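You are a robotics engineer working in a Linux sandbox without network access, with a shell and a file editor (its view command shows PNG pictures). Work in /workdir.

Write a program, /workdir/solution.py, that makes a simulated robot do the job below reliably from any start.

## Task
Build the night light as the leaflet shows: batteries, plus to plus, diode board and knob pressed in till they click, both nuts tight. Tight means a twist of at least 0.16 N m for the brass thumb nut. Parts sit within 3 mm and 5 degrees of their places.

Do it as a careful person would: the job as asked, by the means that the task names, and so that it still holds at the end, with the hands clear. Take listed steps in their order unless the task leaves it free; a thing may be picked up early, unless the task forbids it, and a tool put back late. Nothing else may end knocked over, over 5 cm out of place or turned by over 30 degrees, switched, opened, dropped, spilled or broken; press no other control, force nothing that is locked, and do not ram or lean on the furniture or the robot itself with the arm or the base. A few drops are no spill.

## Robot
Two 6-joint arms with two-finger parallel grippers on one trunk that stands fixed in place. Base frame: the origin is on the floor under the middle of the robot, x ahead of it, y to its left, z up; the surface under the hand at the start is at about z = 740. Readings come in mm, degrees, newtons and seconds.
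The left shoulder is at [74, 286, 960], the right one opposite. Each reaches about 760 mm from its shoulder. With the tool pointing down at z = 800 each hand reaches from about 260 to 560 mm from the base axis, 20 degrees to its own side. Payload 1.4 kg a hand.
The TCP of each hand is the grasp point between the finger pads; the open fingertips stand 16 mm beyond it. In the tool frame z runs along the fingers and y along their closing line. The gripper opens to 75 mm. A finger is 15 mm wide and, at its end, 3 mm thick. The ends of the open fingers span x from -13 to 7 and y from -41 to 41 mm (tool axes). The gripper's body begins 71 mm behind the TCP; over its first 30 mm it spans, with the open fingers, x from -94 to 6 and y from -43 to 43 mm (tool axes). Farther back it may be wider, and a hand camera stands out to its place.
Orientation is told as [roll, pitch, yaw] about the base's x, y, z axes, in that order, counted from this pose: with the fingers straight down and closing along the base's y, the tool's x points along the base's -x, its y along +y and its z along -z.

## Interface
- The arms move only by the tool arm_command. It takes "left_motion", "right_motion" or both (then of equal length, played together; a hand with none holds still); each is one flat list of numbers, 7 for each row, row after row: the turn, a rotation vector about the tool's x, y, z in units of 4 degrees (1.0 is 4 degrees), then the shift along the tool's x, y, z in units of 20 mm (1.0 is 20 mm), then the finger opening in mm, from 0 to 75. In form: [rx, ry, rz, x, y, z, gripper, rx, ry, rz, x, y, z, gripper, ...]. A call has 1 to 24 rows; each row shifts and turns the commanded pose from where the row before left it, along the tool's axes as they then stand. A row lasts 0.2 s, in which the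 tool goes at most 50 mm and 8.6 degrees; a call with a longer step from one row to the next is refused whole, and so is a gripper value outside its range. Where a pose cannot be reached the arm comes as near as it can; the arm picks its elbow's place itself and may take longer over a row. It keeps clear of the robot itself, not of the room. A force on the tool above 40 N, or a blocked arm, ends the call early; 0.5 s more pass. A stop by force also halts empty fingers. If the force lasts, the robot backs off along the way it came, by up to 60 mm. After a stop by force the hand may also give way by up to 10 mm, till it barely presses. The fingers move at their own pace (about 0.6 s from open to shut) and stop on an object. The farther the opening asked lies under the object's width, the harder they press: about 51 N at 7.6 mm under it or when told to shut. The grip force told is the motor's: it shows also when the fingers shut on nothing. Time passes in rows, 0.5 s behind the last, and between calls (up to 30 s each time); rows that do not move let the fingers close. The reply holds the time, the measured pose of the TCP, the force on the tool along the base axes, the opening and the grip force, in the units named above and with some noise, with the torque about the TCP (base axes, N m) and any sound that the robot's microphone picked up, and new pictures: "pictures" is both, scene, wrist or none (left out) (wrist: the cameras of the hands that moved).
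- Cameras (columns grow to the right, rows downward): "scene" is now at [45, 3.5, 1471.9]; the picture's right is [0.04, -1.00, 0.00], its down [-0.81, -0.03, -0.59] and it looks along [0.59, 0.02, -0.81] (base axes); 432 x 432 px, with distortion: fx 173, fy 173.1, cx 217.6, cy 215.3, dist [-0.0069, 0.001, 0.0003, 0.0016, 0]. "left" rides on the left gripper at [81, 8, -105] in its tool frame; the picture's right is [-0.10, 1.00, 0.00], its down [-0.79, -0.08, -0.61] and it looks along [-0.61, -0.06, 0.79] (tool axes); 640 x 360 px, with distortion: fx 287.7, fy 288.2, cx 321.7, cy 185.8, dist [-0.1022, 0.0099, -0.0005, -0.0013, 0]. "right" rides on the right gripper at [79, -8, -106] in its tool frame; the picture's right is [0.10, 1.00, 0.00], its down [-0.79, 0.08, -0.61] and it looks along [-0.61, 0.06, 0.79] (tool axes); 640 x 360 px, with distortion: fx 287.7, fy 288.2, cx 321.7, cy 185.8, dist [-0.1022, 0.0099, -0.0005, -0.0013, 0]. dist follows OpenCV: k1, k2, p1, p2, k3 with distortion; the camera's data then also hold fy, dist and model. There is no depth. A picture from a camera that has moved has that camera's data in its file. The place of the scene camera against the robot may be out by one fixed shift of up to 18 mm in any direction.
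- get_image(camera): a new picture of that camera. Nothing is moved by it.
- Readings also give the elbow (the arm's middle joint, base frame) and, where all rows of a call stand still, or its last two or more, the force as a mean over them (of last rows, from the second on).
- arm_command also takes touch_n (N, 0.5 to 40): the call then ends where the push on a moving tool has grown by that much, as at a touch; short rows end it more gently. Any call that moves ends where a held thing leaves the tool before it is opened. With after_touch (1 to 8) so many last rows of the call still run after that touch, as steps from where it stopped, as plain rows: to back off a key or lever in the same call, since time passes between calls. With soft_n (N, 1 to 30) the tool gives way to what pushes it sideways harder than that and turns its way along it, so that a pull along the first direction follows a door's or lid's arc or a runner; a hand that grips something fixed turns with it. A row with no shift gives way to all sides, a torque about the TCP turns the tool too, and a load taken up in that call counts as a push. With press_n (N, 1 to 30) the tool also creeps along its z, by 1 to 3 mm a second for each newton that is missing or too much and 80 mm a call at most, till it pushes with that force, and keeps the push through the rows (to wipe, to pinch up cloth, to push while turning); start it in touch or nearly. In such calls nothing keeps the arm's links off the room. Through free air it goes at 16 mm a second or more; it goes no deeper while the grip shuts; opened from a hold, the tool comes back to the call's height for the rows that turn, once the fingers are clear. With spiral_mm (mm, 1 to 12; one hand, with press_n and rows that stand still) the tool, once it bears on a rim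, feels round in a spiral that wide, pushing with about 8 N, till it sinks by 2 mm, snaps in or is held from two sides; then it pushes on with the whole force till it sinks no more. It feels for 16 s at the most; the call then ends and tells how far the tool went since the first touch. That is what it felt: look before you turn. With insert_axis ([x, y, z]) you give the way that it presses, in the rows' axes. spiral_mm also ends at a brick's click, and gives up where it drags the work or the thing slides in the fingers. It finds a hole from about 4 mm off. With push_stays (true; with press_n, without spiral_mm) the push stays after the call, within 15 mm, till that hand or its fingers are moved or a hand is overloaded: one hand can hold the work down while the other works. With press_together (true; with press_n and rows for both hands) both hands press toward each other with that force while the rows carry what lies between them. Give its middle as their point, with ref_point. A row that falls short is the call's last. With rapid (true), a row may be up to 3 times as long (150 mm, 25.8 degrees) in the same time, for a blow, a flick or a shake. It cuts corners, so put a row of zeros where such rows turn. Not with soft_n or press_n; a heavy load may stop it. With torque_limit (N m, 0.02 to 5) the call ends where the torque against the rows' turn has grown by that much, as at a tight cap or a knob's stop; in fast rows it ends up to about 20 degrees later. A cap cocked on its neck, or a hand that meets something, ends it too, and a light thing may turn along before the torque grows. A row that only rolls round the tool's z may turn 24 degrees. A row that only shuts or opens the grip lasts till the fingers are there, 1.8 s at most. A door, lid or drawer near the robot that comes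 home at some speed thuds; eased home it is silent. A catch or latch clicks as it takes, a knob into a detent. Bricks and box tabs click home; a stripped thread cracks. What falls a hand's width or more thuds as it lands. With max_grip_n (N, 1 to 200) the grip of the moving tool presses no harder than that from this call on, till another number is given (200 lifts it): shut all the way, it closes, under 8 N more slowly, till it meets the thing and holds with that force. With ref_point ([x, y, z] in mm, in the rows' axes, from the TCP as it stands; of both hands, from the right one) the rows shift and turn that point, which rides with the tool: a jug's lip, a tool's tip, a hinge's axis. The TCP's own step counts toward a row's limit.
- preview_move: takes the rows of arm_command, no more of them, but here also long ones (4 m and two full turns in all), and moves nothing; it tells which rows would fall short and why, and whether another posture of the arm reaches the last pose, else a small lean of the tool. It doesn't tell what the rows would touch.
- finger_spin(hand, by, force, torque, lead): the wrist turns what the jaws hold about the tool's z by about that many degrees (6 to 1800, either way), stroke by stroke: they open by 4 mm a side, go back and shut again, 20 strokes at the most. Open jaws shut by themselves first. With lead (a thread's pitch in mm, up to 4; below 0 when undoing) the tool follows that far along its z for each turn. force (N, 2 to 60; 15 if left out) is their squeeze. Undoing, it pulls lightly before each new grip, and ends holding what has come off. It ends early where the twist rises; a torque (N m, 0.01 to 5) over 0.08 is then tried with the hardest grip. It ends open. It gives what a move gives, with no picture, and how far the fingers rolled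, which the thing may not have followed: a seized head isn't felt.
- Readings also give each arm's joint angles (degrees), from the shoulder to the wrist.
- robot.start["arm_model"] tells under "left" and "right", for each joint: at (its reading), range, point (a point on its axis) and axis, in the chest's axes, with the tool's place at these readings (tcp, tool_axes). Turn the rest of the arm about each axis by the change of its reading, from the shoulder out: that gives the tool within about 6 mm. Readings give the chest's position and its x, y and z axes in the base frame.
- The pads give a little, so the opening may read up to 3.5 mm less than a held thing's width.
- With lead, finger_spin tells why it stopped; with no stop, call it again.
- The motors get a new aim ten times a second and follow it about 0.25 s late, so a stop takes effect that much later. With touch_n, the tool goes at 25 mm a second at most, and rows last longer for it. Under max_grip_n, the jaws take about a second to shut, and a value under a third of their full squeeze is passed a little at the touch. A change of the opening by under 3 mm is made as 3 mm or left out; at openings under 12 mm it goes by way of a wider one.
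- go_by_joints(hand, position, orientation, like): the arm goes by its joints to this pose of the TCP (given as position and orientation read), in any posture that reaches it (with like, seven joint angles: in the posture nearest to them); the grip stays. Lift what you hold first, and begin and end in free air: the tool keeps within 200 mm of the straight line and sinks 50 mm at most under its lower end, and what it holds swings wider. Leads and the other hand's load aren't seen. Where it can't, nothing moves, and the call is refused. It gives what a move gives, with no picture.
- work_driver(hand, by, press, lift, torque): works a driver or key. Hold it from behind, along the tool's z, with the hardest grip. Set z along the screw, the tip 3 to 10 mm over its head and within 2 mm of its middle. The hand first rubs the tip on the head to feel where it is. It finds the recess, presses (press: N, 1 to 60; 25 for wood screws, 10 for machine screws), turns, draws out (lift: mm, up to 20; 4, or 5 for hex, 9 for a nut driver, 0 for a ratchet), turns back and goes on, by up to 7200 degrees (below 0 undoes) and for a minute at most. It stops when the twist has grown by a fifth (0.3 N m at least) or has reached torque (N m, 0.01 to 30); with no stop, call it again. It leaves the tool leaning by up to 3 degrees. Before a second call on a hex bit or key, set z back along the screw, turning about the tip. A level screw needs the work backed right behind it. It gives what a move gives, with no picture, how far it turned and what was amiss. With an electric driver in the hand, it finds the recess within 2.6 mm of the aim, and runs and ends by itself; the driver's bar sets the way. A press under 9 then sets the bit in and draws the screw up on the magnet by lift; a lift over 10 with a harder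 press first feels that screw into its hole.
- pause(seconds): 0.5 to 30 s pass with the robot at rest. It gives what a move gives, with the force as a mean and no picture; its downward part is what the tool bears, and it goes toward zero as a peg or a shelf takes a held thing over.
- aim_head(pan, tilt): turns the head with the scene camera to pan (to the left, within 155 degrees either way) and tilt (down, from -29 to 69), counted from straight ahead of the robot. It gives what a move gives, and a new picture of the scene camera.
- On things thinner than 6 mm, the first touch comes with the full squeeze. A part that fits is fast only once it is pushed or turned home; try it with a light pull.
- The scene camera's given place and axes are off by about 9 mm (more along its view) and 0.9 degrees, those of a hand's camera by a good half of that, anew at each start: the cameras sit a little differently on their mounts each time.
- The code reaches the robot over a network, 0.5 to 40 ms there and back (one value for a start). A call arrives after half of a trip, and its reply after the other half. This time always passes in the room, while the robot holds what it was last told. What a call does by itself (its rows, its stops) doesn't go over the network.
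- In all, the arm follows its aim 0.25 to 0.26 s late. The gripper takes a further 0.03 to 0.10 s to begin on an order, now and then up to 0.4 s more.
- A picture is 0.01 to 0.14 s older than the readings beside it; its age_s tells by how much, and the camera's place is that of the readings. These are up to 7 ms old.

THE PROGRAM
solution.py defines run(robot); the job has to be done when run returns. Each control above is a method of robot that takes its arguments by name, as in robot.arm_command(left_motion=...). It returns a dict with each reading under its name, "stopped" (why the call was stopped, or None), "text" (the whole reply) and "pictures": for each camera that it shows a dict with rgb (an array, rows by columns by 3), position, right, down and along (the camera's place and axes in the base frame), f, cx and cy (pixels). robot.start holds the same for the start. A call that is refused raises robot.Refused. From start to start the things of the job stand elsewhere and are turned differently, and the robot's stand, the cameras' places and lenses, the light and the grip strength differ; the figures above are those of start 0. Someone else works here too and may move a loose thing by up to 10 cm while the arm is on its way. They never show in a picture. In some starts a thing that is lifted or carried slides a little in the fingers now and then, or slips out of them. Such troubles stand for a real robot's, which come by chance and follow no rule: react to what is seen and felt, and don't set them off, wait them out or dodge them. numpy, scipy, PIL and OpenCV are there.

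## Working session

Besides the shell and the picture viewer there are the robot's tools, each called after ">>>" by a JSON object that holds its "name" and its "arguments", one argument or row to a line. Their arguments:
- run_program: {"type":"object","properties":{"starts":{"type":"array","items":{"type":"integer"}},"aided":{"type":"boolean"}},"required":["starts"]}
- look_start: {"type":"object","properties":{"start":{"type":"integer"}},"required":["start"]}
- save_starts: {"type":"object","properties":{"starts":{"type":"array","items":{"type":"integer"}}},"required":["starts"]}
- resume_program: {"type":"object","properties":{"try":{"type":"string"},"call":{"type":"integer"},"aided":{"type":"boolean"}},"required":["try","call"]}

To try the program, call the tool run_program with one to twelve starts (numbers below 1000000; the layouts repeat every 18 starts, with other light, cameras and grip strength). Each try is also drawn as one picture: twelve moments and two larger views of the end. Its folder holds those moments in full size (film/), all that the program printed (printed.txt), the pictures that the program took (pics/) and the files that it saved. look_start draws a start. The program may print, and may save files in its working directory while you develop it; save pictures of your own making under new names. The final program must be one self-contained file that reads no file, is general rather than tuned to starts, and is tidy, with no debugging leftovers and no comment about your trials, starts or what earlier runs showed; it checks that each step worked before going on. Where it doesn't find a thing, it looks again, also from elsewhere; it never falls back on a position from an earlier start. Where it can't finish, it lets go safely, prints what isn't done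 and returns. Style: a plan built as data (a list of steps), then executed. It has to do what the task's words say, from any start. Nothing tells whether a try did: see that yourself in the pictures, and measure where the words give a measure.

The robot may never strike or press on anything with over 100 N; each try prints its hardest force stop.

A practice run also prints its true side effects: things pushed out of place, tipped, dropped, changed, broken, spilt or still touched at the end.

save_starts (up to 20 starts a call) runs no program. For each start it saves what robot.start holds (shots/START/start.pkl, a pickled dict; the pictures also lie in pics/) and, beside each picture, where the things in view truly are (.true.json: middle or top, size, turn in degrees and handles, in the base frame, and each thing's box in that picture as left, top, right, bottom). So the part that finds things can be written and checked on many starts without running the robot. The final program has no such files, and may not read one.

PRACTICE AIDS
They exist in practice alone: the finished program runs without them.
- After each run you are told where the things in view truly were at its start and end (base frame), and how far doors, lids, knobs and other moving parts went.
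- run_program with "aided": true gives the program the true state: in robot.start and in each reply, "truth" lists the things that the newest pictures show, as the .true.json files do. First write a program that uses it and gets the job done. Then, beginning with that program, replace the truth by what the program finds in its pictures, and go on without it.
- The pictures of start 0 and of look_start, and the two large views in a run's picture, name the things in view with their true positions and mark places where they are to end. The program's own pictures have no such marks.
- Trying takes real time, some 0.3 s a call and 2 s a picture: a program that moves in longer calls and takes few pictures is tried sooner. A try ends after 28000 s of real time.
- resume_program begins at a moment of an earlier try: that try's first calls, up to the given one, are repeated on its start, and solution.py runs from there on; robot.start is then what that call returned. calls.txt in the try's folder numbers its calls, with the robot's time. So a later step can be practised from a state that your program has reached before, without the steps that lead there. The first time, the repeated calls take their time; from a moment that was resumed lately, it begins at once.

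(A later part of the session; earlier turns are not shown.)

```bash
cd /workdir && cat src/m7*.py
```

```text
# --------------------------------------------------------------- searching

SEARCH_X, SEARCH_Y, CELL, TILE = np.arange(0, 900, 2.0), np.arange(-840, 840, 2.0), 2.0, 60
PANE_SLOTS = [at(x, y, 6) for x in (-66, 62) for y in (20, 95)]
BOARDS = [PANE_BOARD, FRAME_BOARD]
FLAT_KINDS = STAGES + BOARDS
MISTAKEN_TURNS = {**dict.fromkeys(STAGES, (0, 180)), PANE_BOARD: (0, 90, 180, 270), FRAME_BOARD: (0, 90)}


def edge_maps(view, height, colours, pool):
    """For each colour and each of 16 outward directions, how well the top view shows such an edge."""
    grid = np.stack(np.meshgrid(SEARCH_X, SEARCH_Y, [height], indexing="ij"), -1)[:, :, 0]
    eye, pixels = view.source.camera[:3, 3], view.pixels(grid)
    seen = (sample(view.free, pixels) > 0) & view.shows(pixels) & (np.linalg.norm(grid - eye, axis=2) < 1.7 * (eye[2] - height))
    top, maps = sample(view.smooth, pixels), []
    for colour in colours:
        slopes = [cv2.Sobel(top @ colour.astype(np.float32), cv2.CV_32F, dx, 1 - dx, scale=1 / 8) for dx in (0, 1)]
        for angle in np.arange(16) * np.pi / 8:
            c, s = np.float32(np.cos(angle)), np.float32(np.sin(angle))
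            fall = np.maximum(-c * slopes[0] - s * slopes[1] - abs(c * slopes[1] - s * slopes[0]), 0)
            fall = cv2.dilate(fall / (fall + 5) * seen, np.ones((2 * pool + 1,) * 2))
            maps.append(np.where(seen, fall, np.float32(0.25))[::pool, ::pool])
    return np.array(maps), seen[::pool, ::pool]


def sightings(view, kind, level):
    """Scores and poses at which a kind of thing, lying flat on a level, matches the picture."""
    size = np.linalg.norm(kind.high[:2])
    pool = 1 + (size > 80) + (size > 150)
    cell, height, eye = CELL * pool, level + min(kind.high[2] - kind.low[2], 16) / 2, view.source.camera[:3, 3]
    colours = np.unique(np.concatenate([kind.edges(np.array([x, 0, 300])) for x in (-300, 300)])[:, 9:], axis=0)
    maps, seen = edge_maps(view, height, colours, pool)
    pad = int(size / cell) + 12
    maps, found = np.pad(maps, ((0, 0), (pad, pad + TILE), (pad, pad + TILE)), constant_values=0.25), []
    near = cv2.dilate(seen.astype(np.uint8), np.ones((pad // 2,) * 2))
    for i, j in itertools.product(range(int(160 / cell), int(760 / cell), TILE), range(0, seen.shape[1], TILE)):
        if not near[i:i + TILE, j:j + TILE].any():
            continue
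        corner = np.array([SEARCH_X[0] + i * cell, SEARCH_Y[0] + j * cell])
        middle, yaws, scores = corner + TILE * cell / 2, range(0, 1 if kind.spins == 2 else 360, 4 if size > 40 else 10), []
        for yaw in yaws:
            T = at(*middle, level - kind.low[2], yaw)
            edges = kind.edges(moved(inverse(T), eye))
            edges = edges[np.linspace(0, len(edges) - 1, 70).astype(int)]
            points, outward = moved(T, edges[:, :3]), edges[:, 6:9] @ T[:3, :3].T
            points = eye + (points - eye) * ((height - eye[2]) / (points[:, 2:] - eye[2]))
            cells = ((points[:, :2] - middle) / cell).round().astype(int).clip(-pad, pad) + (pad + i, pad + j)
            layers = 16 * (edges[:, 9:] @ colours.T).argmax(1) + np.round(np.arctan2(outward[:, 1], outward[:, 0]) * 8 / np.pi) % 16
            scores.append(sum(maps[k, a:a + TILE, b:b + TILE] for k, (a, b) in zip(layers.astype(int), cells)) / len(edges))
        best, turns = np.max(scores, 0), np.argmax(scores, 0)
        for a, b in np.argwhere((best == cv2.dilate(best, np.ones((11, 11)))) & (best > 0.36)):
            found.append((best[a, b], at(*(corner + cell * np.array([a, b])), level - kind.low[2], yaws[turns[a, b]])))
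    return [(score, T) for score, T in found if kind.spins != 2 or brassy(view, T) == (kind is NUT)]


def brassy(view, T):
    """Whether a round part at T has the colour of brass."""
    colours = sample(view.smooth, view.pixels(moved(T, flat_edges(circle(6.5), 9, DARK)[None, :, :3])))
    return np.median(colours @ (0.4, 0, -1)) > 10


def underside(kind):
    """Points of a kind of thing on which it may rest."""
    if kind.spins == 2:
        points = circle(kind.high[0])[0]
    else:
        spans = [[np.linspace(a, b, int((b - a) / 3) + 2) for a, b in zip(low[:2], high[:2])]
                 for low, high in kind.solids if low[2] == kind.low[2]]
        points = np.array([p for span in spans for p in itertools.product(*span)])
    return np.c_[points * (1, 0.1 if kind.spins == 0 else 1), np.full(len(points), kind.low[2])]


def heights(points, things):
    """The height of the table, or of the things on it, under points."""
    out = np.full(len(points), TABLE_Z)
    for thing in things:
        if thing.known:
            local = moved(inverse(thing.pose), points)[:, None, :2]
            solids = thing.kind.solids
            inside = ((local > solids[:, 0, :2]) & (local < solids[:, 1, :2])).all(2)
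            out = np.maximum(out, np.where(inside, solids[:, 1, 2] + thing.position[2], 0).max(1))
    return out


def rests(kind, T, supports):
    """The poses in which a thing may have come to rest at about T, each with its errors."""
    middle, points = (kind.low + kind.high) / 2, underside(kind)
    centre = moved(T, middle)
    flat = at(*centre[:2], heights(centre[None], [] if kind in FLAT_KINDS else supports)[0] - kind.low[2], yaw_of(T))
    if kind in FLAT_KINDS:
        return [(flat, (5, 5, 0.1, 0.05, 0.05, 3))]
    floor, planes, found = heights(moved(flat, points), supports), [], []
    if kind not in LAYERS:
        planes, found = [np.array([0, 0, flat[2, 3] + kind.low[2]])], [(flat, (4, 4, 0.3, 0.2, 0.2, 3))]
    for lean in ((0, 0), (3, 0), (-3, 0), (0, 3), (0, -3)):
        plane = linprog((*lean, 1), -np.c_[points[:, :2], np.ones(len(points))], -floor,
                        bounds=[(-0.8, 0.8), (0, 0) if kind.spins == 0 else (-0.8, 0.8), (None, None)]).x
        if all(abs((plane - other) * (1, 1, 0.03)).max() > 0.05 for other in planes):
            planes.append(plane)
    for slope_x, slope_y, height in planes:
        rest = flat @ ry(-np.arctan(slope_x) / RAD) @ rx(np.arctan(slope_y) / RAD)
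        rest[:3, 3] = np.r_[centre[:2] - rest[:2, :3] @ middle, height - kind.low[2]]
        loose = min(0.2 + tilt_of(rest) / 8, 1)
        found.append((rest, (4, 4, 0.3 + 1.5 * loose, 0.2 + 4 * loose, 0.2 + 4 * loose, 3)))
    return found


class Search:
    """Finds things in a series of pictures."""

    def __init__(self, belief, things):
        self.belief, self.things, self.shots, self.matches = belief, things, [], {}
        self.board = next(thing for thing in things if thing.kind is PANE_BOARD)

    def add(self, view):
        self.shots.append((view, view.source.reply, view.source.lag))

    def find_all(self, wanted, arms):
        """Looks for several things, and leaves the arms' models at their present readings."""
        lags = [arm.lag for arm in arms]
        for thing in wanted:
            thing.forget()
        for thing in wanted:
            self.find(thing)
        for arm, lag in zip(arms, lags):
            arm.take_reading(arm.reply)
            arm.lag = lag

    def recall(self, index):
        """Puts the arm's model back to where a picture was taken."""
        view, reply, lag = self.shots[index]
        view.source.take_reading(reply)
        view.source.lag = lag
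        return view

    def guesses(self, kind):
        """The best matches, grouped by their places, each with the picture that it comes from."""
        level = TABLE_Z + (0 if kind in FLAT_KINDS else 11 if kind in LAYERS else 4)
        for index in range(len(self.shots)):
            if (kind, index) not in self.matches:
                self.matches[kind, index] = [(score, T, index) for score, T in sightings(self.recall(index), kind, level)]
        matches = [match for index in range(len(self.shots)) for match in self.matches[kind, index]]
        known = [thing for thing in self.things if thing.known and thing.holder is None]
        boards = [thing for thing in known if thing.kind in BOARDS]
        taken = [thing for thing in known if kind in FLAT_KINDS or thing not in boards and thing.kind not in PANES]
        rear, groups = max([board.position[0] + 220 for board in boards], default=np.inf), []
        for match in sorted(matches, key=lambda match: -match[0])[:300]:
            place = match[1][:3, 3]
            near = [group for group in groups if np.linalg.norm(group[0][1][:3, 3] - place) < 8 + np.linalg.norm(kind.high[:2]) / 8]
            if near:
                near[0].append(match)
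            elif place[0] < rear and heights(place[None], taken)[0] == TABLE_Z:
                groups.append([match])
        return sorted(groups, key=lambda group: -group[0][0] - 0.2 * sum(max(match[0] - 0.5, 0) for match in group))

    def suppose(self, thing, T, sigma, first=None, sighted=None):
        """Puts a thing at T, or where it was sighted in one picture, and follows it through the pictures.

        Gives the number of edge samples that match, and the number of those that do not.
        """
        thing.put(T, sigma, self.board if thing.kind in PANES else None)
        if first is not None:
            view = self.recall(first)
            thing.loosen((40, 40, 0, 0, 0, 8) if thing.kind in FLAT_KINDS else (20, 20, 3, 6, 6, 8))
            relative = inverse(view.source.camera) @ sighted
            sight = np.r_[inverse(relative)[:3, 3] / 6, np.zeros(6)]
            near = 2 + np.linalg.norm(thing.kind.high[:2]) / 50
            doubt = np.diag(np.r_[near, near, near, 90, 90, 4, 99, 99, 99] ** 2) + np.outer(sight, sight)
            view.accept(thing, Fit(relative, view.source.lens.copy(), np.linalg.inv(doubt), np.zeros(9), 0, 0, 0))
        tally, shown = np.zeros(2), [self.recall(index).prominence(thing) for index in range(len(self.shots))]
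        for count, index in enumerate(sorted(np.flatnonzero(shown), key=lambda index: (index != first, -shown[index]))):
            view = self.recall(index)
            found = view.fit(thing)
            if found and found.surprise < 5 and found.share > 0.5:
                view.accept(thing, found)
                tally += found.count, found.count / found.share - found.count
            elif found:
                tally[1] += found.count / max(found.share, 0.1)
            if count > 1 and tally[1] > 2 * tally[0]:
                break
        return tally

    def weigh(self, thing, options):
        """For each option of suppose: the tally, the option and the pose that it leads to."""
        outcomes = []
        for option in options:
            with self.belief.supposing():
                outcomes.append((self.suppose(thing, *option), option, thing.pose))
            note(f"      try {to_twist(option[0])} -> {to_twist(outcomes[-1][2])} {outcomes[-1][0]}")  # dbg
        return outcomes

    def candidates(self, thing):
        """Outcomes for ever more of the places where a thing may be."""
        kind, boards = thing.kind, [other for other in self.things if other.kind in BOARDS]
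        if kind in PANES:
            taken = [other.position for other in self.things if other.known and other.kind in PANES]
            places = [self.board.pose @ slot for slot in PANE_SLOTS if self.board.known]
            yield self.weigh(thing, [(T, (0.8, 0.8, 0.3, 0.6, 0.6, 0.4)) for T in places if all(np.linalg.norm(T[:3, 3] - p) > 20 for p in taken)])
            return
        groups, turns = self.guesses(kind), MISTAKEN_TURNS.get(kind, (0,))
        for place, rank in sorted(itertools.product(range(5), range(3)), key=lambda pair: pair[0] + 1.5 * pair[1]):
            for _, T, index in groups[place][rank:rank + 1] if place < len(groups) else []:
                sighted = self.weigh(thing, [(*rest, index, T @ rz(turn)) for turn in turns for rest in rests(kind, T @ rz(turn), boards)[:2]])
                tally, _, T = max(sighted, key=merit)
                if tally[0] > tally[1]:
                    rested = self.weigh(thing, [rest for turn in turns for rest in rests(kind, T @ rz(turn), boards)])
                    uneven = np.ptp(heights(moved(T, underside(kind) * 1.3), boards)) > 0
                    yield rested + [(tally * (0.95, 1), *rest) for tally, *rest in sighted if uneven]

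    def find(self, thing):
        """Looks for a thing in all pictures; it is known afterwards if it is there."""
        best = np.zeros(2), None, None
        for outcomes in self.candidates(thing):
            best = max([best, *outcomes], key=merit)
            if best[0][0] > 3.5 * best[0][1] + 60:
                break
        if best[0][0] > 1.8 * best[0][1] + 15:
            self.suppose(thing, *best[1])
        note(f"  found {thing.name} {thing.known} {to_twist(thing.pose)} {best[0]}")  # dbg
        self.tally = best[0]  # dbg


def merit(outcome):
    return outcome[0] @ (1, -1)
```

```bash
cd /workdir && cat src/m8*.py
```

```text
# --------------------------------------------------------------- the bench

ON_TABLE = np.array([1, 1, 0.03, 0.01, 0.01, 0.5])
# Where the left hand looks over the table from: x, y, yaw and opening. The right one mirrors it.
OUTLOOKS = [(230, 430, 25, 75), (400, 480, 90, 32), (400, 400, 10, 8), (460, 300, 90, 8),
            (460, 300, -90, 8), (380, 110, -90, 8), (380, 120, -15, 8), (230, 130, -20, 8)]


class Bench:
    """The robot, what it believes about the things on the table, and its basic skills."""

    def __init__(self, robot):
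        self.robot, self.belief = robot, Belief()
        self.arms = [Arm(robot, self.belief, side) for side in ("left", "right")]
        kinds = (BASE, *BOARDS, TOP, WALNUT_FRAME, WHITE_FRAME, *PANES, DIODE, BATTERY, BATTERY, NUT, NUT, KNOB)
        self.things = [Thing(self.belief, kind) for kind in kinds]
        self.base, self.board = self.all_of(BASE, PANE_BOARD)
        self.wall, self.table = Thing(self.belief, wall_kind(0, np.zeros((0, 2)))), None
        self.obstacles = [*self.things, self.wall]
        self.fitted, self.homes, self.tried = set(), {}, {thing: [] for thing in self.things}

    def all_of(self, *kinds):
        return [thing for thing in self.things if thing.kind in kinds]

    def others(self, part):
        return [thing for thing in self.obstacles if thing is not part]

    def loose(self):
        """The things that still lie about."""
        return [thing for thing in self.things if thing.holder in (None, self.board)]

    # ---- looking

    def view(self, arm):
        if not arm.reply.get("pictures", {}).get(arm.side):
            arm.reply["pictures"] = self.robot.get_image(camera=arm.side)["pictures"]
        return View(arm, arm.reply["pictures"][arm.side], self.things)

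    def search(self, wanted, outlooks):
        """Looks for things from some outlooks, each a free arm with a tool pose and an opening."""
        search = Search(self.belief, self.things)
        for arm, T, opening in outlooks:
            if not arm.load and arm.room(T) > 0:
                self.travel(arm, T, grip=opening, picture=True)
                view = self.view(arm)
                if opening > 28:
                    view.track(Fingers(arm))
                    view.draw_mask()
                search.add(view)
        search.find_all(wanted, self.arms)

    def overviews(self, aside):
        """Outlooks over the whole table, or others near them."""
        return [(arm, at(x - 20 * aside, arm.sign * (y - 35 * aside), 950 - 10 * aside, arm.sign * (yaw + 20 * aside)) @ DOWN, opening)
                for arm in self.arms for x, y, yaw, opening in OUTLOOKS]

    def close_views(self, thing):
        """Outlooks on the place where a thing was last."""
        target, outlooks = np.r_[thing.position[:2], TABLE_Z], []
        for arm in sorted(self.arms, key=lambda arm: np.linalg.norm(target - shoulder(arm.sign))):
            poses = [] if arm.load or len(outlooks) > 2 else [self.gaze(arm, target, 290, turn) for turn in (-75, -25, 25, 75)]
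            outlooks += [(arm, T, 8) for T in poses if T is not None]
        return outlooks

    def locate(self, wanted):
        """Looks for those of the things that are not known: first where they were, then everywhere."""
        for aside in (None, 0, 1):
            missing = [thing for thing in wanted if not thing.known]
            if missing and aside is not None:
                self.search(missing, self.overviews(aside))
            elif len(missing) == 1 and missing[0].position.any():
                self.search(missing, self.close_views(missing[0]))

    def measure_table(self):
        """The table is taken to end where the things on it end; the leaflet stands behind them."""
        corners = np.concatenate([moved(thing.pose, thing.kind.corners) for thing in self.loose() if thing.known])[:, :2]
        self.table = self.table or (np.maximum(corners.min(0), (STAND_FRONT + 10, -np.inf)), corners.max(0))
        self.wall.kind = wall_kind(self.table[1][0], corners)
        self.wall.put(at(z=TABLE_Z), np.zeros(6))

    def look_at_part(self, arm, part):
        """Updates a part that is about to be taken. The pane board guides the hand to its panes and to what they hide."""
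        view, before = self.view(arm), part.position
        panes = [pane for pane in self.all_of(*PANES) if pane.holder is self.board]
        screened = part.kind.spins is not None and any(
            hidden(before[None] + 7 * UP, arm.camera[:3, 3], pane.pose, pane.kind.solids, 10).any() for pane in panes)
        if screened or part in panes:
            if view.track(self.board, ON_TABLE * 6) is False:
                raise Trouble("the pane board is not where it was", self.board)
            seen = {thing: view.track(thing, least=0.45) for thing in {*panes, part}}[part]
        else:
            seen = view.track(part, (8, 8, 2, 3, 3, 5))
        if not seen and not screened:
            raise Trouble(f"the {part.name} is not where it was", part)
        if np.linalg.norm(before - part.position) > 15:
            raise Trouble(f"the {part.name} has been moved")

    def look_at_base(self, arm):
        """Updates the base, the parts on it and the part in the hand."""
        view = self.view(arm)
        if self.base is not arm.load and view.track(self.base, ON_TABLE * 8) is False:
            raise Trouble("the base is not where it was", self.base)
        for diode in self.all_of(DIODE):
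            if diode.holder is self.base and diode.known:
                view.track(diode, least=0.7)
        if arm.load:
            self.look_at_load(arm, view)

    def look_at_load(self, arm, view, first=False):
        part, tip = arm.load, arm.pose @ pose(TIP)
        if part.kind in PANES:
            # Seen edge on, a pane would not betray a slip, so its pose is worked out afresh each time.
            part.put(arm.pose @ arm.taken, (1.5, 0.25, 0.8, 0.5, 1.5, 0.5), arm, tip)
            view.track(part, least=0.4)
        elif view.track(part, (3, 0.3, 4, 0, 0, 0) if part.kind.spins == 2 else (5, 0.5, 5, 2, 8, 2), tip, 0.4, not first) is False:
            raise Trouble(f"the {part.name} does not sit in the hand as it should")
        if not arm.holds():
            raise Trouble(f"the {part.name} has left the hand")

    # ---- moving

    def travel(self, arm, goal, **options):
        """Goes to a tool pose through free air, with the other hand out of the way."""
        for other in self.arms:
            if other is not arm and not other.parked:
                self.park(other)
        if arm.room(goal) < 0:
            raise Trouble(f"the {arm.side} arm does not reach that far")
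        arm.parked = False
        arm.anchor()
        arm.follow(route(arm, arm.joints_for(goal), self.obstacles), **options)

    def park(self, arm):
        arm.anchor()
        arm.follow(route(arm, arm.joints_for(at(270, arm.sign * 420, 950, arm.sign * 30) @ DOWN), self.obstacles))
        arm.parked = True

    def gaze(self, arm, target, distance, turn=0):
        """A tool pose from which the camera sees a point from about so far, or None."""
        outward = target - shoulder(arm.sign)
        heading = np.arctan2(outward[1], outward[0]) / RAD
        for lean, swing in itertools.product((0, 12, 24, 36), (0, 25, -25)):
            T = rz(heading) @ ry(-lean) @ rz(turn + swing) @ DOWN
            T = shifted(T, target - moved(T @ arm.eye, unit((0, -0.3, 1)) * distance))
            if arm.room(T) > 5 and clearance(T, hand_spheres(75), self.obstacles)[0] > 20:
                return T
        return None

    def spots(self, part):
        """Poses in which a part could be laid down with room around it."""
        kind, others = part.kind, [thing for thing in self.others(part) if thing.holder is not part]
        low, high = self.table[0] + (0 if part is self.base else 12), self.table[1]
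        spots = np.array([at(x, y, TABLE_Z - kind.low[2], yaw) for x in np.arange(low[0] + kind.high[1] + 1, 540, 25)
                          for y in range(-450, 451, 25) for yaw in range(0, 360, 60 if kind.spins == 2 else 30)])
        corners = kind.corners @ spots[:, :2, :3].transpose(0, 2, 1) + spots[:, None, :2, 3]
        spots = spots[((corners > low) & (corners < high)).all((1, 2))]
        spheres = load_spheres(kind.solids[:1] if part is self.base else kind.solids, np.eye(4), 25)
        spots = spots[clearance(spots, spheres, others, table=False) > 18]
        if part.kind in LAYERS:
            board = self.all_of(FRAME_BOARD)[0]
            rails = np.array([board.pose @ at(0, y, RAIL_TOP, yaw) for y in range(-90, 91, 10) for yaw in (0, 180)])
            spots = np.r_[spots, rails[clearance(rails, spheres, [t for t in others if t is not board], table=False) > 14]]
        return spots

    # ---- taking and leaving

    def steer(self, arm, points, targets, joints, tolerance, tries=8):
        """Nudges the wrist till points of the tool lie over their targets, both given as functions. Counts the nudges."""
        for count in range(tries + 1):
            change, miss = arm.correction(points(), targets(), joints)
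            if miss < tolerance or count == tries:
                note(f"    steer {count} miss {miss:.2f} {change}")  # dbg
                return count
            arm.nudge(change * (0, 0, 0, 1, 1, 1))

    def grip(self, part, move, force):
        """Goes to a part and shuts the fingers on it."""
        arm, grasp = move.arm, move.grasp

        def above(distance):
            return part.pose @ approach([grasp], distance)[0]
        opening = min(grasp.width + 2 * move.gap, 75)
        self.tried[part].append(move)
        self.homes.setdefault(part, part.pose)
        self.travel(arm, above(45 if arm.room(above(45)) > 3 else 28), grip=max(opening, 45), picture=True)
        for distance in (18, 0):
            arm.way_out = part.pose[:3, :3] @ grasp.away
            self.look_at_part(arm, part)
            if distance == 0:
                tip = moved(grasp.tool, [TIP])
                self.steer(arm, lambda: moved(arm.pose, [TIP]), lambda: moved(part.pose, tip + grasp.away * distance_to(arm, part, grasp)),
                           (3, 4), 0.35 * move.gap, 3)
            arm.glide(above(distance), step=6, grip=opening, picture=distance > 0)
        for _ in range(2):
            if abs(distance_to(arm, part, grasp)) > 1.2:
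                arm.glide(above(0))
        note("    grasp err", to_twist(inverse(above(0)) @ arm.pose))  # dbg
        arm.shut(force)
        arm.grasp = grasp
        if not arm.holds():
            raise Trouble(f"the fingers have not closed on the {part.name}", part)

    def take(self, part, move):
        """Grips a part and lifts it."""
        arm = move.arm
        self.grip(part, move, 200)
        slotted, low = part.holder is self.board, arm.pose
        self.attach(arm, part, move.grasp)
        arm.glide(shifted(low, arm.way_out * 26), step=4 if slotted else 7, picture=True)
        arm.way_out = UP
        if slotted and self.view(arm).track(self.board, ON_TABLE * 3) is False:
            arm.glide(low, step=4)
            self.let_go(arm, part.pose, ON_TABLE, self.board)
            raise Trouble(f"the board has come up with the {part.name}", self.board)
        self.look_at_load(arm, self.view(arm), first=True)
        note("    in hand", to_twist(part.local @ move.grasp.square), arm.opening, arm.reply[arm.side + "_ft_force"])  # dbg

    def draw_board(self, pane, move):
        """Draws the board nearer by a pane. Lifted by a leaning hand, the pane would jam in its slot."""
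        arm = move.arm
        self.grip(pane, move, 20)
        arm.glide(move.goal @ move.grasp.square, step=4, learn=False)
        self.board.put(shifted(self.board.pose, move.goal[:3, 3] - pane.position), ON_TABLE * 3)
        arm.play([arm.resting()] * 2)
        arm.set_grip(24)
        arm.back_out()
        self.board.forget()
        self.locate([self.board])

    def attach(self, arm, part, grasp):
        """The pads centre the part and square it up; along the pads it stays as it lay."""
        tip = pose(TIP)
        slip = to_twist(inverse(arm.pose @ tip) @ part.pose @ grasp.tool @ tip)
        round_one = part.kind.spins == 2
        held = arm.pose @ tip @ from_twist(slip * (1, 0, 1, 0.3, 1, 0)) @ inverse(grasp.square @ tip)
        sigma = (0.8, 0.35, 0.6) + ((0.5, 0.5, 0.1) if round_one else (1.2 + abs(grasp.lean) / 3, 1.2, 0.7))
        part.put(held, sigma, arm, arm.pose @ tip)
        arm.load, arm.taken = part, part.local

    def tool_for(self, arm, goal, height=0.0):
        return shifted(goal, UP * height) @ inverse(arm.load.local)

    def let_go(self, arm, place, sigma, holder=None, gap=4.0):
        """Opens the fingers and draws back from a part that now stands at the given place."""
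        part, grasp = arm.load, arm.grasp
        arm.play([arm.resting()] * 2)
        arm.set_grip(grasp.width + 2 * gap)
        arm.load = None
        part.put(place, sigma, holder)
        away = place[:3, :3] @ grasp.away
        arm.glide(shifted(arm.pose, away * 26), step=7, picture=True)

    def lay_down(self, arm, goal):
        """Sets the held part down on the table."""
        part = arm.load
        self.travel(arm, self.tool_for(arm, goal, 22), picture=True)
        self.look_at_load(arm, self.view(arm))
        arm.glide(self.tool_for(arm, goal, 6), step=6)
        arm.glide(self.tool_for(arm, goal, -4), step=4, learn=False)
        place = at(*part.position[:2], goal[2, 3], yaw_of(part.pose))
        self.let_go(arm, place, ON_TABLE * 2 + (0, 0, 0.3, 0, 0, 0), gap=6)
        if not self.view(arm).track(part, ON_TABLE * 8):
            raise Trouble(f"the {part.name} does not lie where it was put", part)

    def put_aside(self, arm):
        """Lays the held part down nearby; a pane goes back into its holder."""
        part, grasp = arm.load, arm.grasp
        if part.kind in PANES:
            return self.lay_down(arm, self.homes[part])
        spots = self.spots(part)
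        costs = reach_costs(arm, spots, [grasp], True)[:, 0] + np.linalg.norm(spots[:, :3, 3] - part.position, axis=1) / 100
        for n in costs.argsort():
            if np.isfinite(costs[n]) and crowding(spots[n], [grasp], True, 5, self.others(part))[0] < 1:
                return self.lay_down(arm, spots[n])
        raise Trouble(f"there is no room for the {part.name}")

    def free(self, arm):
        """After a mishap, gets a hand clear of what it touches and checks that it still has its load."""
        if arm.load and not arm.holds():
            arm.load.forget()
            arm.load = None
        if not arm.load and not arm.grip:
            arm.set_grip(arm.opening + 8)
        if not arm.parked:
            arm.back_out()

    def planner(self, part):
        return Planner(self.arms, part, self.obstacles, self.tried[part])

    def carry(self, part, goals, lift=28):
        """Takes a part in a grip that serves one of the goals, by way of other spots if need be."""
        for _ in range(3):
            move = self.planner(part).plan(goals(), lift, lambda: self.spots(part))
            note(f"  {part.name}: {move.arm.side} cost {move.cost:.1f} final {move.final} gap {move.gap} tool {to_twist(move.grasp.tool @ DOWN)} goal {to_twist(move.goal)}")  # dbg
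            if part.kind in PANES and not move.final:
                self.draw_board(part, move)
            else:
                self.take(part, move)
                if move.final:
                    return move
                self.lay_down(move.arm, move.goal)
            self.tried[part].pop()
        raise Trouble(f"the {part.name} cannot be brought within reach")

    def offset(self, part, place):
        """How far a part is from its place on the base, in the base's axes."""
        local = inverse(self.base.pose) @ part.pose
        return local[:3, 3] - place[:3, 3]


def distance_to(arm, part, grasp):
    """How far the fingertips still are from a grasp, along its way in."""
    return (moved(inverse(part.pose) @ arm.pose, TIP) - moved(grasp.tool, TIP)) @ grasp.away
```

```bash
cd /workdir && cat src/m9*.py
```

```text
# ----------------------------------------------------------------- seating

THREAD, TIGHT = 6.5, 0.22
AIMS = np.array([(0, 0), (0, 0), (1, 0), (-1, 0), (0, 1), (0, -1), (2, 0), (-2, 0), (0, 0)])


class Seat:
    """Where a part belongs on the base.

    It may be turned by any of the turns. It meets its guides at the given points of its own, drop
    millimetres above its place. It is on them once it has sunk by the catch, no more than play aside.
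    After a miss the aim is shifted by strides along and across the base.
    """

    def __init__(self, place, turns, drop, guides, catch=3.0, play=4.0, strides=(0.8, 0.7)):
        self.places, self.guides = np.array([place @ rz(turn) for turn in turns]), np.array(guides, float)
        self.drop, self.catch, self.play, self.aims = drop, catch, play, AIMS * strides


class Landing:
    """Brings the part in a hand down to one of the places of its seat."""

    def __init__(self, bench, arm, seat, place):
        self.bench, self.arm, self.part, self.seat, self.place = bench, arm, arm.load, seat, place

    @property
    def goal(self):
        return self.bench.base.pose @ self.place

    @property
    def gap(self):
        """How far the part is above the tops of its guides."""
        return self.bench.offset(self.part, self.place)[2] - self.seat.drop

    @property
    def centred(self):
        return np.linalg.norm(self.bench.offset(self.part, self.place)[:2]) < self.seat.play

    @property
    def lever(self):
        """How far the part sinks for each degree of the shoulder."""
        return RAD * (np.linalg.norm((self.part.position - shoulder(self.arm.sign))[:2]) - 20)

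    def guides(self):
        return moved(self.part.pose, self.seat.guides)

    def look(self):
        """Looks again after the part has borne on the base."""
        self.bench.base.loosen(ON_TABLE * 0.3)
        self.arm.strain(0.15)
        self.bench.look_at_base(self.arm)

    def land(self, finish):
        """Sets the part onto its guides, aiming anew till finish has got it home from there."""
        bench, arm = self.bench, self.arm
        bench.travel(arm, bench.tool_for(arm, self.goal, self.seat.drop + 18), picture=True)
        bench.look_at_base(arm)
        arm.heard, failures = "", 0
        for aim in self.seat.aims:
            self.hover(aim)
            self.sink()
            note("    landed", aim, bench.offset(self.part, self.place), self.gap, truth(bench, arm, self.part))  # dbg
            if "snap" in arm.heard or self.gap < -self.seat.catch and self.centred:
                if finish():
                    return
                failures += 1
            arm.glide(shifted(arm.pose, UP * max(9, 8 - self.gap)), step=5, learn=False)
            if failures == 3:
                break
            arm.anchor()
        raise Trouble(f"the {self.part.name} does not find its way into its place")

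    def hover(self, aim):
        """Holds the part where the shoulder alone would swing it onto its guides, or by the aim beside them."""
        bench, arm, joints = self.bench, self.arm, (1, 3, 4, 5)

        def targets():
            return moved(bench.base.pose @ at(*aim, self.seat.drop) @ self.place, self.seat.guides)
        for count in range(4):
            for _ in range(3):
                if 2.5 < self.gap < 8 and arm.correction(self.guides(), targets(), joints)[1] < 3.5:
                    break
                touching = arm.reaching(bench.tool_for(arm, self.goal, self.seat.drop))
                arm.glide(arm.chain(touching - (0, 5 / self.lever, 0, 0, 0, 0))[0], step=5)
            bench.look_at_base(arm)
            if not bench.steer(arm, self.guides, targets, joints, 0.5 if count else 0.3, 5):
                break
        note("    hover", bench.offset(self.part, self.place), self.gap, arm.motors.round(), arm.droop)  # dbg

    def sink(self):
        """Lets the shoulder down till the part bears on something, and works it in if it has not sunk."""
        arm = self.arm
        sink = np.array([0, arm.friction[1] + (self.gap + max(self.seat.catch, 1) + 3) / self.lever, 0, 0, 0, 0])
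        arm.play([arm.resting() + sink * share for share in (0.6, 0.75, 0.9, 1, 1)])
        note("    sunk", self.bench.offset(self.part, self.place), self.gap, arm.reply[arm.side + "_ft_force"])  # dbg
        if self.gap > -self.seat.catch - 0.5:
            self.rub(3, 2.4)
            note("    rubbed", self.bench.offset(self.part, self.place), self.gap, arm.reply[arm.side + "_ft_force"])  # dbg
        self.look()

    def rub(self, force, size):
        """Bears down and works the wrist round in a spiral, out to size times its friction."""
        arm, angles = self.arm, np.arange(15) * np.pi / 3
        middle = arm.resting() + arm.bearing(arm.joints, self.guides().mean(0), -UP * force) + arm.friction * (0, 1, 0, 0, 0, 0)
        ways = np.c_[np.zeros((15, 3)), np.cos(angles), np.sin(angles), np.cos(1.5 * angles)]
        arm.play([middle, *(middle + arm.friction * ways * np.linspace(1.3, size, 15)[:, None]), middle, middle])

    def lower(self):
        """Slides the part down its guides. Tells whether it has got to its place."""
        bench, arm = self.bench, self.arm
        for count in range(5):
            height = self.gap + self.seat.drop
            if height < 1.5:
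                break
            if count > 2:
                self.rub(6, 2)
            else:
                arm.glide(bench.tool_for(arm, self.goal, max(height - 22, -3)), step=4, learn=False)
            note("    lowered", bench.offset(self.part, self.place), arm.reply[arm.side + "_ft_force"])  # dbg
        self.look()
        misses = self.guides() - moved(self.goal, self.seat.guides)
        note("    down", misses.ravel())  # dbg
        return (abs(misses) < (4.5, 4.5, 9)).all() and misses[:, 2].mean() < 4.5

    def press(self):
        """Bears down on the part with growing force. Tells whether it has clicked."""
        arm = self.arm
        for force in (4, 8, 12, 17, 22, 27, 31):
            push = arm.bearing(arm.joints, self.goal[:3, 3], -UP * force)
            end = arm.resting() + push + arm.friction * np.clip(push / 1.5, -1, 1) * (0, 1, 0, 0, 0, 0)
            with contextlib.suppress(Trouble):
                arm.play([*np.linspace(arm.command, end, 4)[1:], end])
            note("    press", force, arm.reply[arm.side + "_ft_force"], arm.pose[:3, 3], sounds(arm))  # dbg
            if "snap" in arm.heard or arm.reply["stopped"] or np.linalg.norm(arm.reply[arm.side + "_ft_force"]) > 34:
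                break
        arm.play(np.linspace(arm.command, arm.resting(), 3)[1:])
        arm.strain(0.25)
        self.bench.base.loosen(ON_TABLE * 0.7)
        return "snap" in arm.heard

    def leave(self, gap=4.0):
        """Lets go of the seated part and looks at it."""
        bench, arm, part = self.bench, self.arm, self.part
        bench.fitted.add(part)
        if part.kind in LAYERS:
            bench.base.kind = STAGES[LAYERS.index(part.kind) + 1]
        bench.let_go(arm, self.goal, (0.4, 0.4, 0.4, 0.4, 0.3, 0.3), bench.base, gap)
        part.known = part.kind not in LAYERS
        bench.base.loosen(ON_TABLE * 0.5)
        bench.look_at_base(arm)
        if part.known:
            bench.view(arm).track(part, (4, 2, 6, 5, 8, 3), self.goal)
        note("  left", bench.offset(part, self.place), tilt_of(part.local), truth(bench, arm, part))  # dbg


class Spindle:
    """One hand's strokes about a post. A nut goes down as the yaw falls."""

    def __init__(self, bench, arm, nut, seat):
        self.bench, self.arm, self.nut, self.place = bench, arm, nut, seat.places[0]
        (self.start,), (self.span,) = sweeps(arm, self.axis[None], bench.others(nut))

    @property
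    def axis(self):
        return self.bench.base.pose @ self.place

    @property
    def height(self):
        return self.bench.offset(self.nut, self.place)[2]

    @property
    def yaw(self):
        middle = self.start - self.span / 2
        return middle + wrapped(yaw_of(inverse(self.axis) @ self.arm.pose @ DOWN) - middle)

    def swing(self, goal, height, force, step, **options):
        """Turns the hand about the post, bearing down with a force."""
        arm, yaws = self.arm, np.linspace(self.yaw, goal, int(abs(goal - self.yaw) / step) + 2)[1:]
        tools = nut_tool(self.axis, yaws, height)
        if arm.load:
            tools = tools @ pose(moved(inverse(nut_tool(np.eye(4), 0)), (0, 0, 0)) - self.nut.local[:3, 3])
        path = arm.reaching(tools)
        arm.follow(path, np.array([arm.bearing(q, self.axis[:3, 3], -UP * force) for q in path]), False, rapid=True, **options)

    def takes_thread(self, landing):
        """Gives the held nut a first stroke, a look and a light pull. Tells whether it stays on."""
        arm = self.arm
        self.swing(self.start - self.span, THREAD - 0.5, 2.5, 12, picture=True)
        landing.look()
        centred, before = landing.centred, arm.pose[2, 3]
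        note("    turned", self.bench.offset(self.nut, self.place), self.span, truth(self.bench, arm, self.nut))  # dbg
        arm.play([arm.resting() + arm.bearing(arm.joints, self.axis[:3, 3], UP * 3.5) - arm.friction * (0, 1, 0, 0, 0, 0)] * 3)
        note("    pull", arm.pose[2, 3] - before)  # dbg
        if centred and arm.pose[2, 3] - before < 3:
            return True
        self.swing(self.start, THREAD + 10, 0, 12)
        return False

    def stroke(self, torque):
        """Goes back with open fingers, grips the nut and turns it. Tells whether the torque was reached."""
        arm, height = self.arm, self.height
        arm.play([arm.resting()] * 2, grip=42)
        arm.anchor()
        self.swing(self.start, max(height, 0), 0, 22, picture=True)
        self.bench.base.loosen(ON_TABLE * 0.4)
        self.bench.look_at_base(arm)
        arm.shut(200)
        if abs(arm.opening - 23) > 3:
            raise Trouble("the nut is not on its post", self.nut)
        before = self.yaw
        try:
            self.swing(self.start - self.span, max(height, 0) - 0.3, 1, 16 if height > 1 else 10, torque_limit=torque)
        except Trouble:
            if "torque" not in (arm.reply["stopped"] or ""):
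                raise
        self.nut.local = shifted(self.place, UP * (height - (before - self.yaw) / 360))
        note(f"    stroke {before - self.yaw:.0f} h {height:.1f} {bool(arm.reply['stopped'])}", to_twist(inverse(self.axis) @ arm.pose @ DOWN)[:3], arm.reply[arm.side + "_ft_force"], arm.reply[arm.side + "_torque"], arm.opening, arm.reply[arm.side + "_grip_force"], sounds(arm))  # dbg
        return bool(arm.reply["stopped"])


# ------------------------------------------------------------------- steps

MOVING_COST = 9.0


def fetch(bench, part, seat):
    """Takes a part in a grip that serves its seat. Gives the landing that is to follow."""
    def goals():
        return bench.base.pose @ seat.places
    if part.holder in bench.arms:
        arm = part.holder
        costs = reach_costs(arm, goals(), [arm.grasp], True, seat.drop + 18)[:, 0]
        if arm.grasp.exact and np.isfinite(costs.min()):
            return Landing(bench, arm, seat, seat.places[costs.argmin()])
        bench.put_aside(arm)
    move = bench.carry(part, goals, seat.drop + 18)
    return Landing(bench, move.arm, seat, seat.places[abs(goals() - move.goal).sum((1, 2)).argmin()])


def stack(bench, part, seat):
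    """Lowers a part over its posts or into its slot."""
    landing = fetch(bench, part, seat)
    landing.land(landing.lower)
    landing.leave()


def click_in(bench, part, seat):
    """Presses a part into its place till it clicks."""
    landing = fetch(bench, part, seat)
    landing.land(landing.press)
    landing.leave(2 if part.kind is BATTERY else 4)


def start_nut(bench, nut, seat):
    """Sets a nut onto its post and turns it into the thread."""
    landing = fetch(bench, nut, seat)
    spindle = Spindle(bench, landing.arm, nut, seat)
    landing.place = spindle.place @ rz(yaw_of(inverse(spindle.axis) @ nut_tool(spindle.axis, spindle.start) @ nut.local))
    landing.land(lambda: spindle.takes_thread(landing))
    nut.put(shifted(spindle.axis, UP * THREAD), np.full(6, 0.01), bench.base)
    landing.arm.load = None
    return spindle


def return_to_nut(bench, nut, seat):
    """Brings open fingers round a nut that is on its post already."""
    spindle = max((Spindle(bench, arm, nut, seat) for arm in bench.arms), key=lambda spindle: spindle.span)
    arm, height = spindle.arm, max(spindle.height, 0)
    bench.travel(arm, nut_tool(spindle.axis, spindle.start, height + 25), grip=42, picture=True)
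    bench.look_at_base(arm)
    arm.glide(nut_tool(spindle.axis, spindle.start, height), step=6)
    return spindle


def screw_on(bench, nut, seat):
    """Turns a nut down its post till two strokes in a row have met the torque."""
    spindle = (return_to_nut if nut.holder is bench.base else start_nut)(bench, nut, seat)
    arm, stops = spindle.arm, 0
    while stops < 2:
        if spindle.height < -4:
            raise Trouble("the nut does not get tight")
        stops = stops + 1 if spindle.stroke(TIGHT if spindle.height > -1.5 else 0.18) else 0
    arm.set_grip(42)
    if spindle.height > 2:
        raise Trouble("the nut jams on its way")
    nut.local = spindle.place
    bench.fitted.add(nut)
    arm.glide(shifted(arm.pose, UP * 26), step=7, learn=False, picture=True)
    bench.look_at_base(arm)
    note("  left", truth(bench, arm, nut))  # dbg


def choose_station(bench, steps):
    """The pose of the base that serves the steps ahead best, or None if it is as good where it stands."""
    base = bench.base
    stations = np.r_[base.pose[None], bench.spots(base)]
    moving = bench.planner(base).estimate(stations) + MOVING_COST
    moving[0] = 0
    standing = [pane for pane in bench.all_of(*PANES) if pane.known]
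    cramped = np.maximum(30 - clearance(stations, np.array([(x, 0, 70, 75) for x in (-POST_X, 0, POST_X)]), standing, False), 0) / 15
    ahead = 0
    for step in reversed(steps):
        part = step.part(bench)
        if part.known and part in bench.loose():
            planner, places = bench.planner(part), step.seat.places[:1 if part.kind is NUT else None:3 if part.kind is KNOB else 1]
            costs = np.min([planner.estimate(stations @ place, step.seat.drop + 18) for place in places], 0)
            here = ahead + np.minimum(costs, 60) + cramped
            note(f"    station {part.name} now {costs[0]:.1f} best {costs.min():.1f}")  # dbg
            ahead = here if step is steps[0] or step.kind in PANES[1:] else np.minimum(here, here.min() + MOVING_COST + 4)
    best = np.argmin(moving + ahead)
    note(f"  station {len(stations)} {to_twist(stations[best])} {(moving + ahead)[[0, best]]}")  # dbg
    return stations[best] if best else None


def bring_base_within_reach(bench, steps):
    station = choose_station(bench, steps)
    if station is not None:
        move = bench.carry(bench.base, lambda: station[None])
        bench.lay_down(move.arm, station)
        bench.tried[bench.base].pop()


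# -------------------------------------------------------------------- plan

class Step(NamedTuple):
    text: str
    action: Callable
    kind: Kind
    number: int
    seat: Seat

    def part(self, bench):
        return bench.all_of(self.kind)[self.number]


def seat_of_battery(y):
    return Seat(at(CLIP_X, y, CLIP_FLOOR + 7), (0,), 10.3, [(-25, 0, -7), (25, 0, -7)], 1)


def seat_of_layer(count, turns, top=POST_TOP):
    return Seat(at(z=DECK + count * LAYER), turns, top - DECK - count * LAYER, [(-POST_X, 0, 0), (POST_X, 0, 0)], top - POST_TOP + 3)


def seat_of_nut(x):
    return Seat(at(x, 0, DECK + 3 * LAYER), range(0, 360, 30), POST_TOP - DECK - 3 * LAYER, [(0, 0, 0)], -2, 1.8)


def seat_of_pane(y):
    return Seat(at(SLOT_X, y, DECK + 3 * LAYER - 18), (0,), 18, [(-39, 0, 0), (39, 0, 0)], strides=(1.5, 0.6))


PLAN = [
    Step("first battery, plus to plus", click_in, BATTERY, 0, seat_of_battery(CLIP_Y)),
    Step("second battery, plus to plus", click_in, BATTERY, 1, seat_of_battery(-CLIP_Y)),
    Step("diode board", click_in, DIODE, 0, Seat(at(SLOT_X, 0, DECK), (0, 180), 8.5, [(-35, 0, 0), (35, 0, 0)], 2)),
    Step("walnut frame", stack, WALNUT_FRAME, 0, seat_of_layer(0, (0, 180))),
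    Step("white frame", stack, WHITE_FRAME, 0, seat_of_layer(1, (0, 180))),
    Step("top plate", stack, TOP, 0, seat_of_layer(2, (0,), SHAFT_TOP)),
    Step("first nut", screw_on, NUT, 0, seat_of_nut(POST_X)),
    Step("second nut", screw_on, NUT, 1, seat_of_nut(-POST_X)),
    Step("knob", click_in, KNOB, 0, Seat(at(SHAFT_X, 0, 45.5), range(0, 360, 30), 9.5, [(0, 0, 0)])),
    Step("orange pane", stack, ORANGE_PANE, 0, seat_of_pane(-SLOT_PITCH)),
    Step("green pane", stack, GREEN_PANE, 0, seat_of_pane(0)),
    Step("blue pane", stack, BLUE_PANE, 0, seat_of_pane(SLOT_PITCH)),
]
TRIES = 7


def recover(bench, trouble, thorough):
    """Gets the hands clear after a mishap, and finds again what may have moved."""
    for arm in bench.arms:
        bench.free(arm)
    lost = getattr(trouble, "lost", None)
    if lost:
        lost.forget()
    for arm in bench.arms:
        if arm.load and arm.load.kind not in PANES and (lost is not bench.base or thorough):
            bench.locate([bench.base])
            bench.put_aside(arm)
    if thorough:
        for thing in bench.loose():
            thing.forget()
        bench.locate(bench.loose())


def execute(bench, steps):
    """Does the first of the steps, trying anew after mishaps. Tells whether it is done."""
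    step, trouble, missing = steps[0], None, False
    part = step.part(bench)
    for count in range(TRIES):
        try:
            note(f"== {step.text} try {count} call {bench.robot.n} t {max(arm.reply['time_s'] for arm in bench.arms):.0f}")  # dbg
            snapshot(bench, len(steps))  # dbg
            if trouble:
                recover(bench, trouble, thorough=missing or count % 3 == 0)
            if part in bench.fitted:
                return True
            if bench.table is None:
                bench.locate(bench.loose())
            bench.locate([bench.base, bench.board, part])
            missed_before, missing = missing, not (bench.base.known and part.known)
            if missing and missed_before:
                break
            if missing:
                raise Trouble(f"the {part.name if bench.base.known else 'base'} is nowhere to be seen")
            bench.measure_table()
            if step.kind not in PANES[1:] and not any(arm.load for arm in bench.arms):
                bring_base_within_reach(bench, steps)
            step.action(bench, part, step.seat)
            return True
        except (Trouble, bench.robot.Refused) as mishap:
            trouble = mishap
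            print(f"{step.text}: {trouble}")
            note(f"TROUBLE call {bench.robot.n}: {trouble}")  # dbg
    return part in bench.fitted


def withdraw(bench):
    """Lays down whatever is still held and takes the hands away."""
    for arm in bench.arms:
        for action in (bench.free, bench.put_aside, bench.park):
            with contextlib.suppress(Trouble, bench.robot.Refused):
                if arm.load if action == bench.put_aside else not arm.parked:
                    action(arm)


def run(robot):
    bench, steps = Bench(robot), list(PLAN)
    while steps and execute(bench, steps):
        steps.pop(0)
    withdraw(bench)
    print("Not done: " + "; ".join(step.text for step in steps) if steps else "The night light is built.")
```

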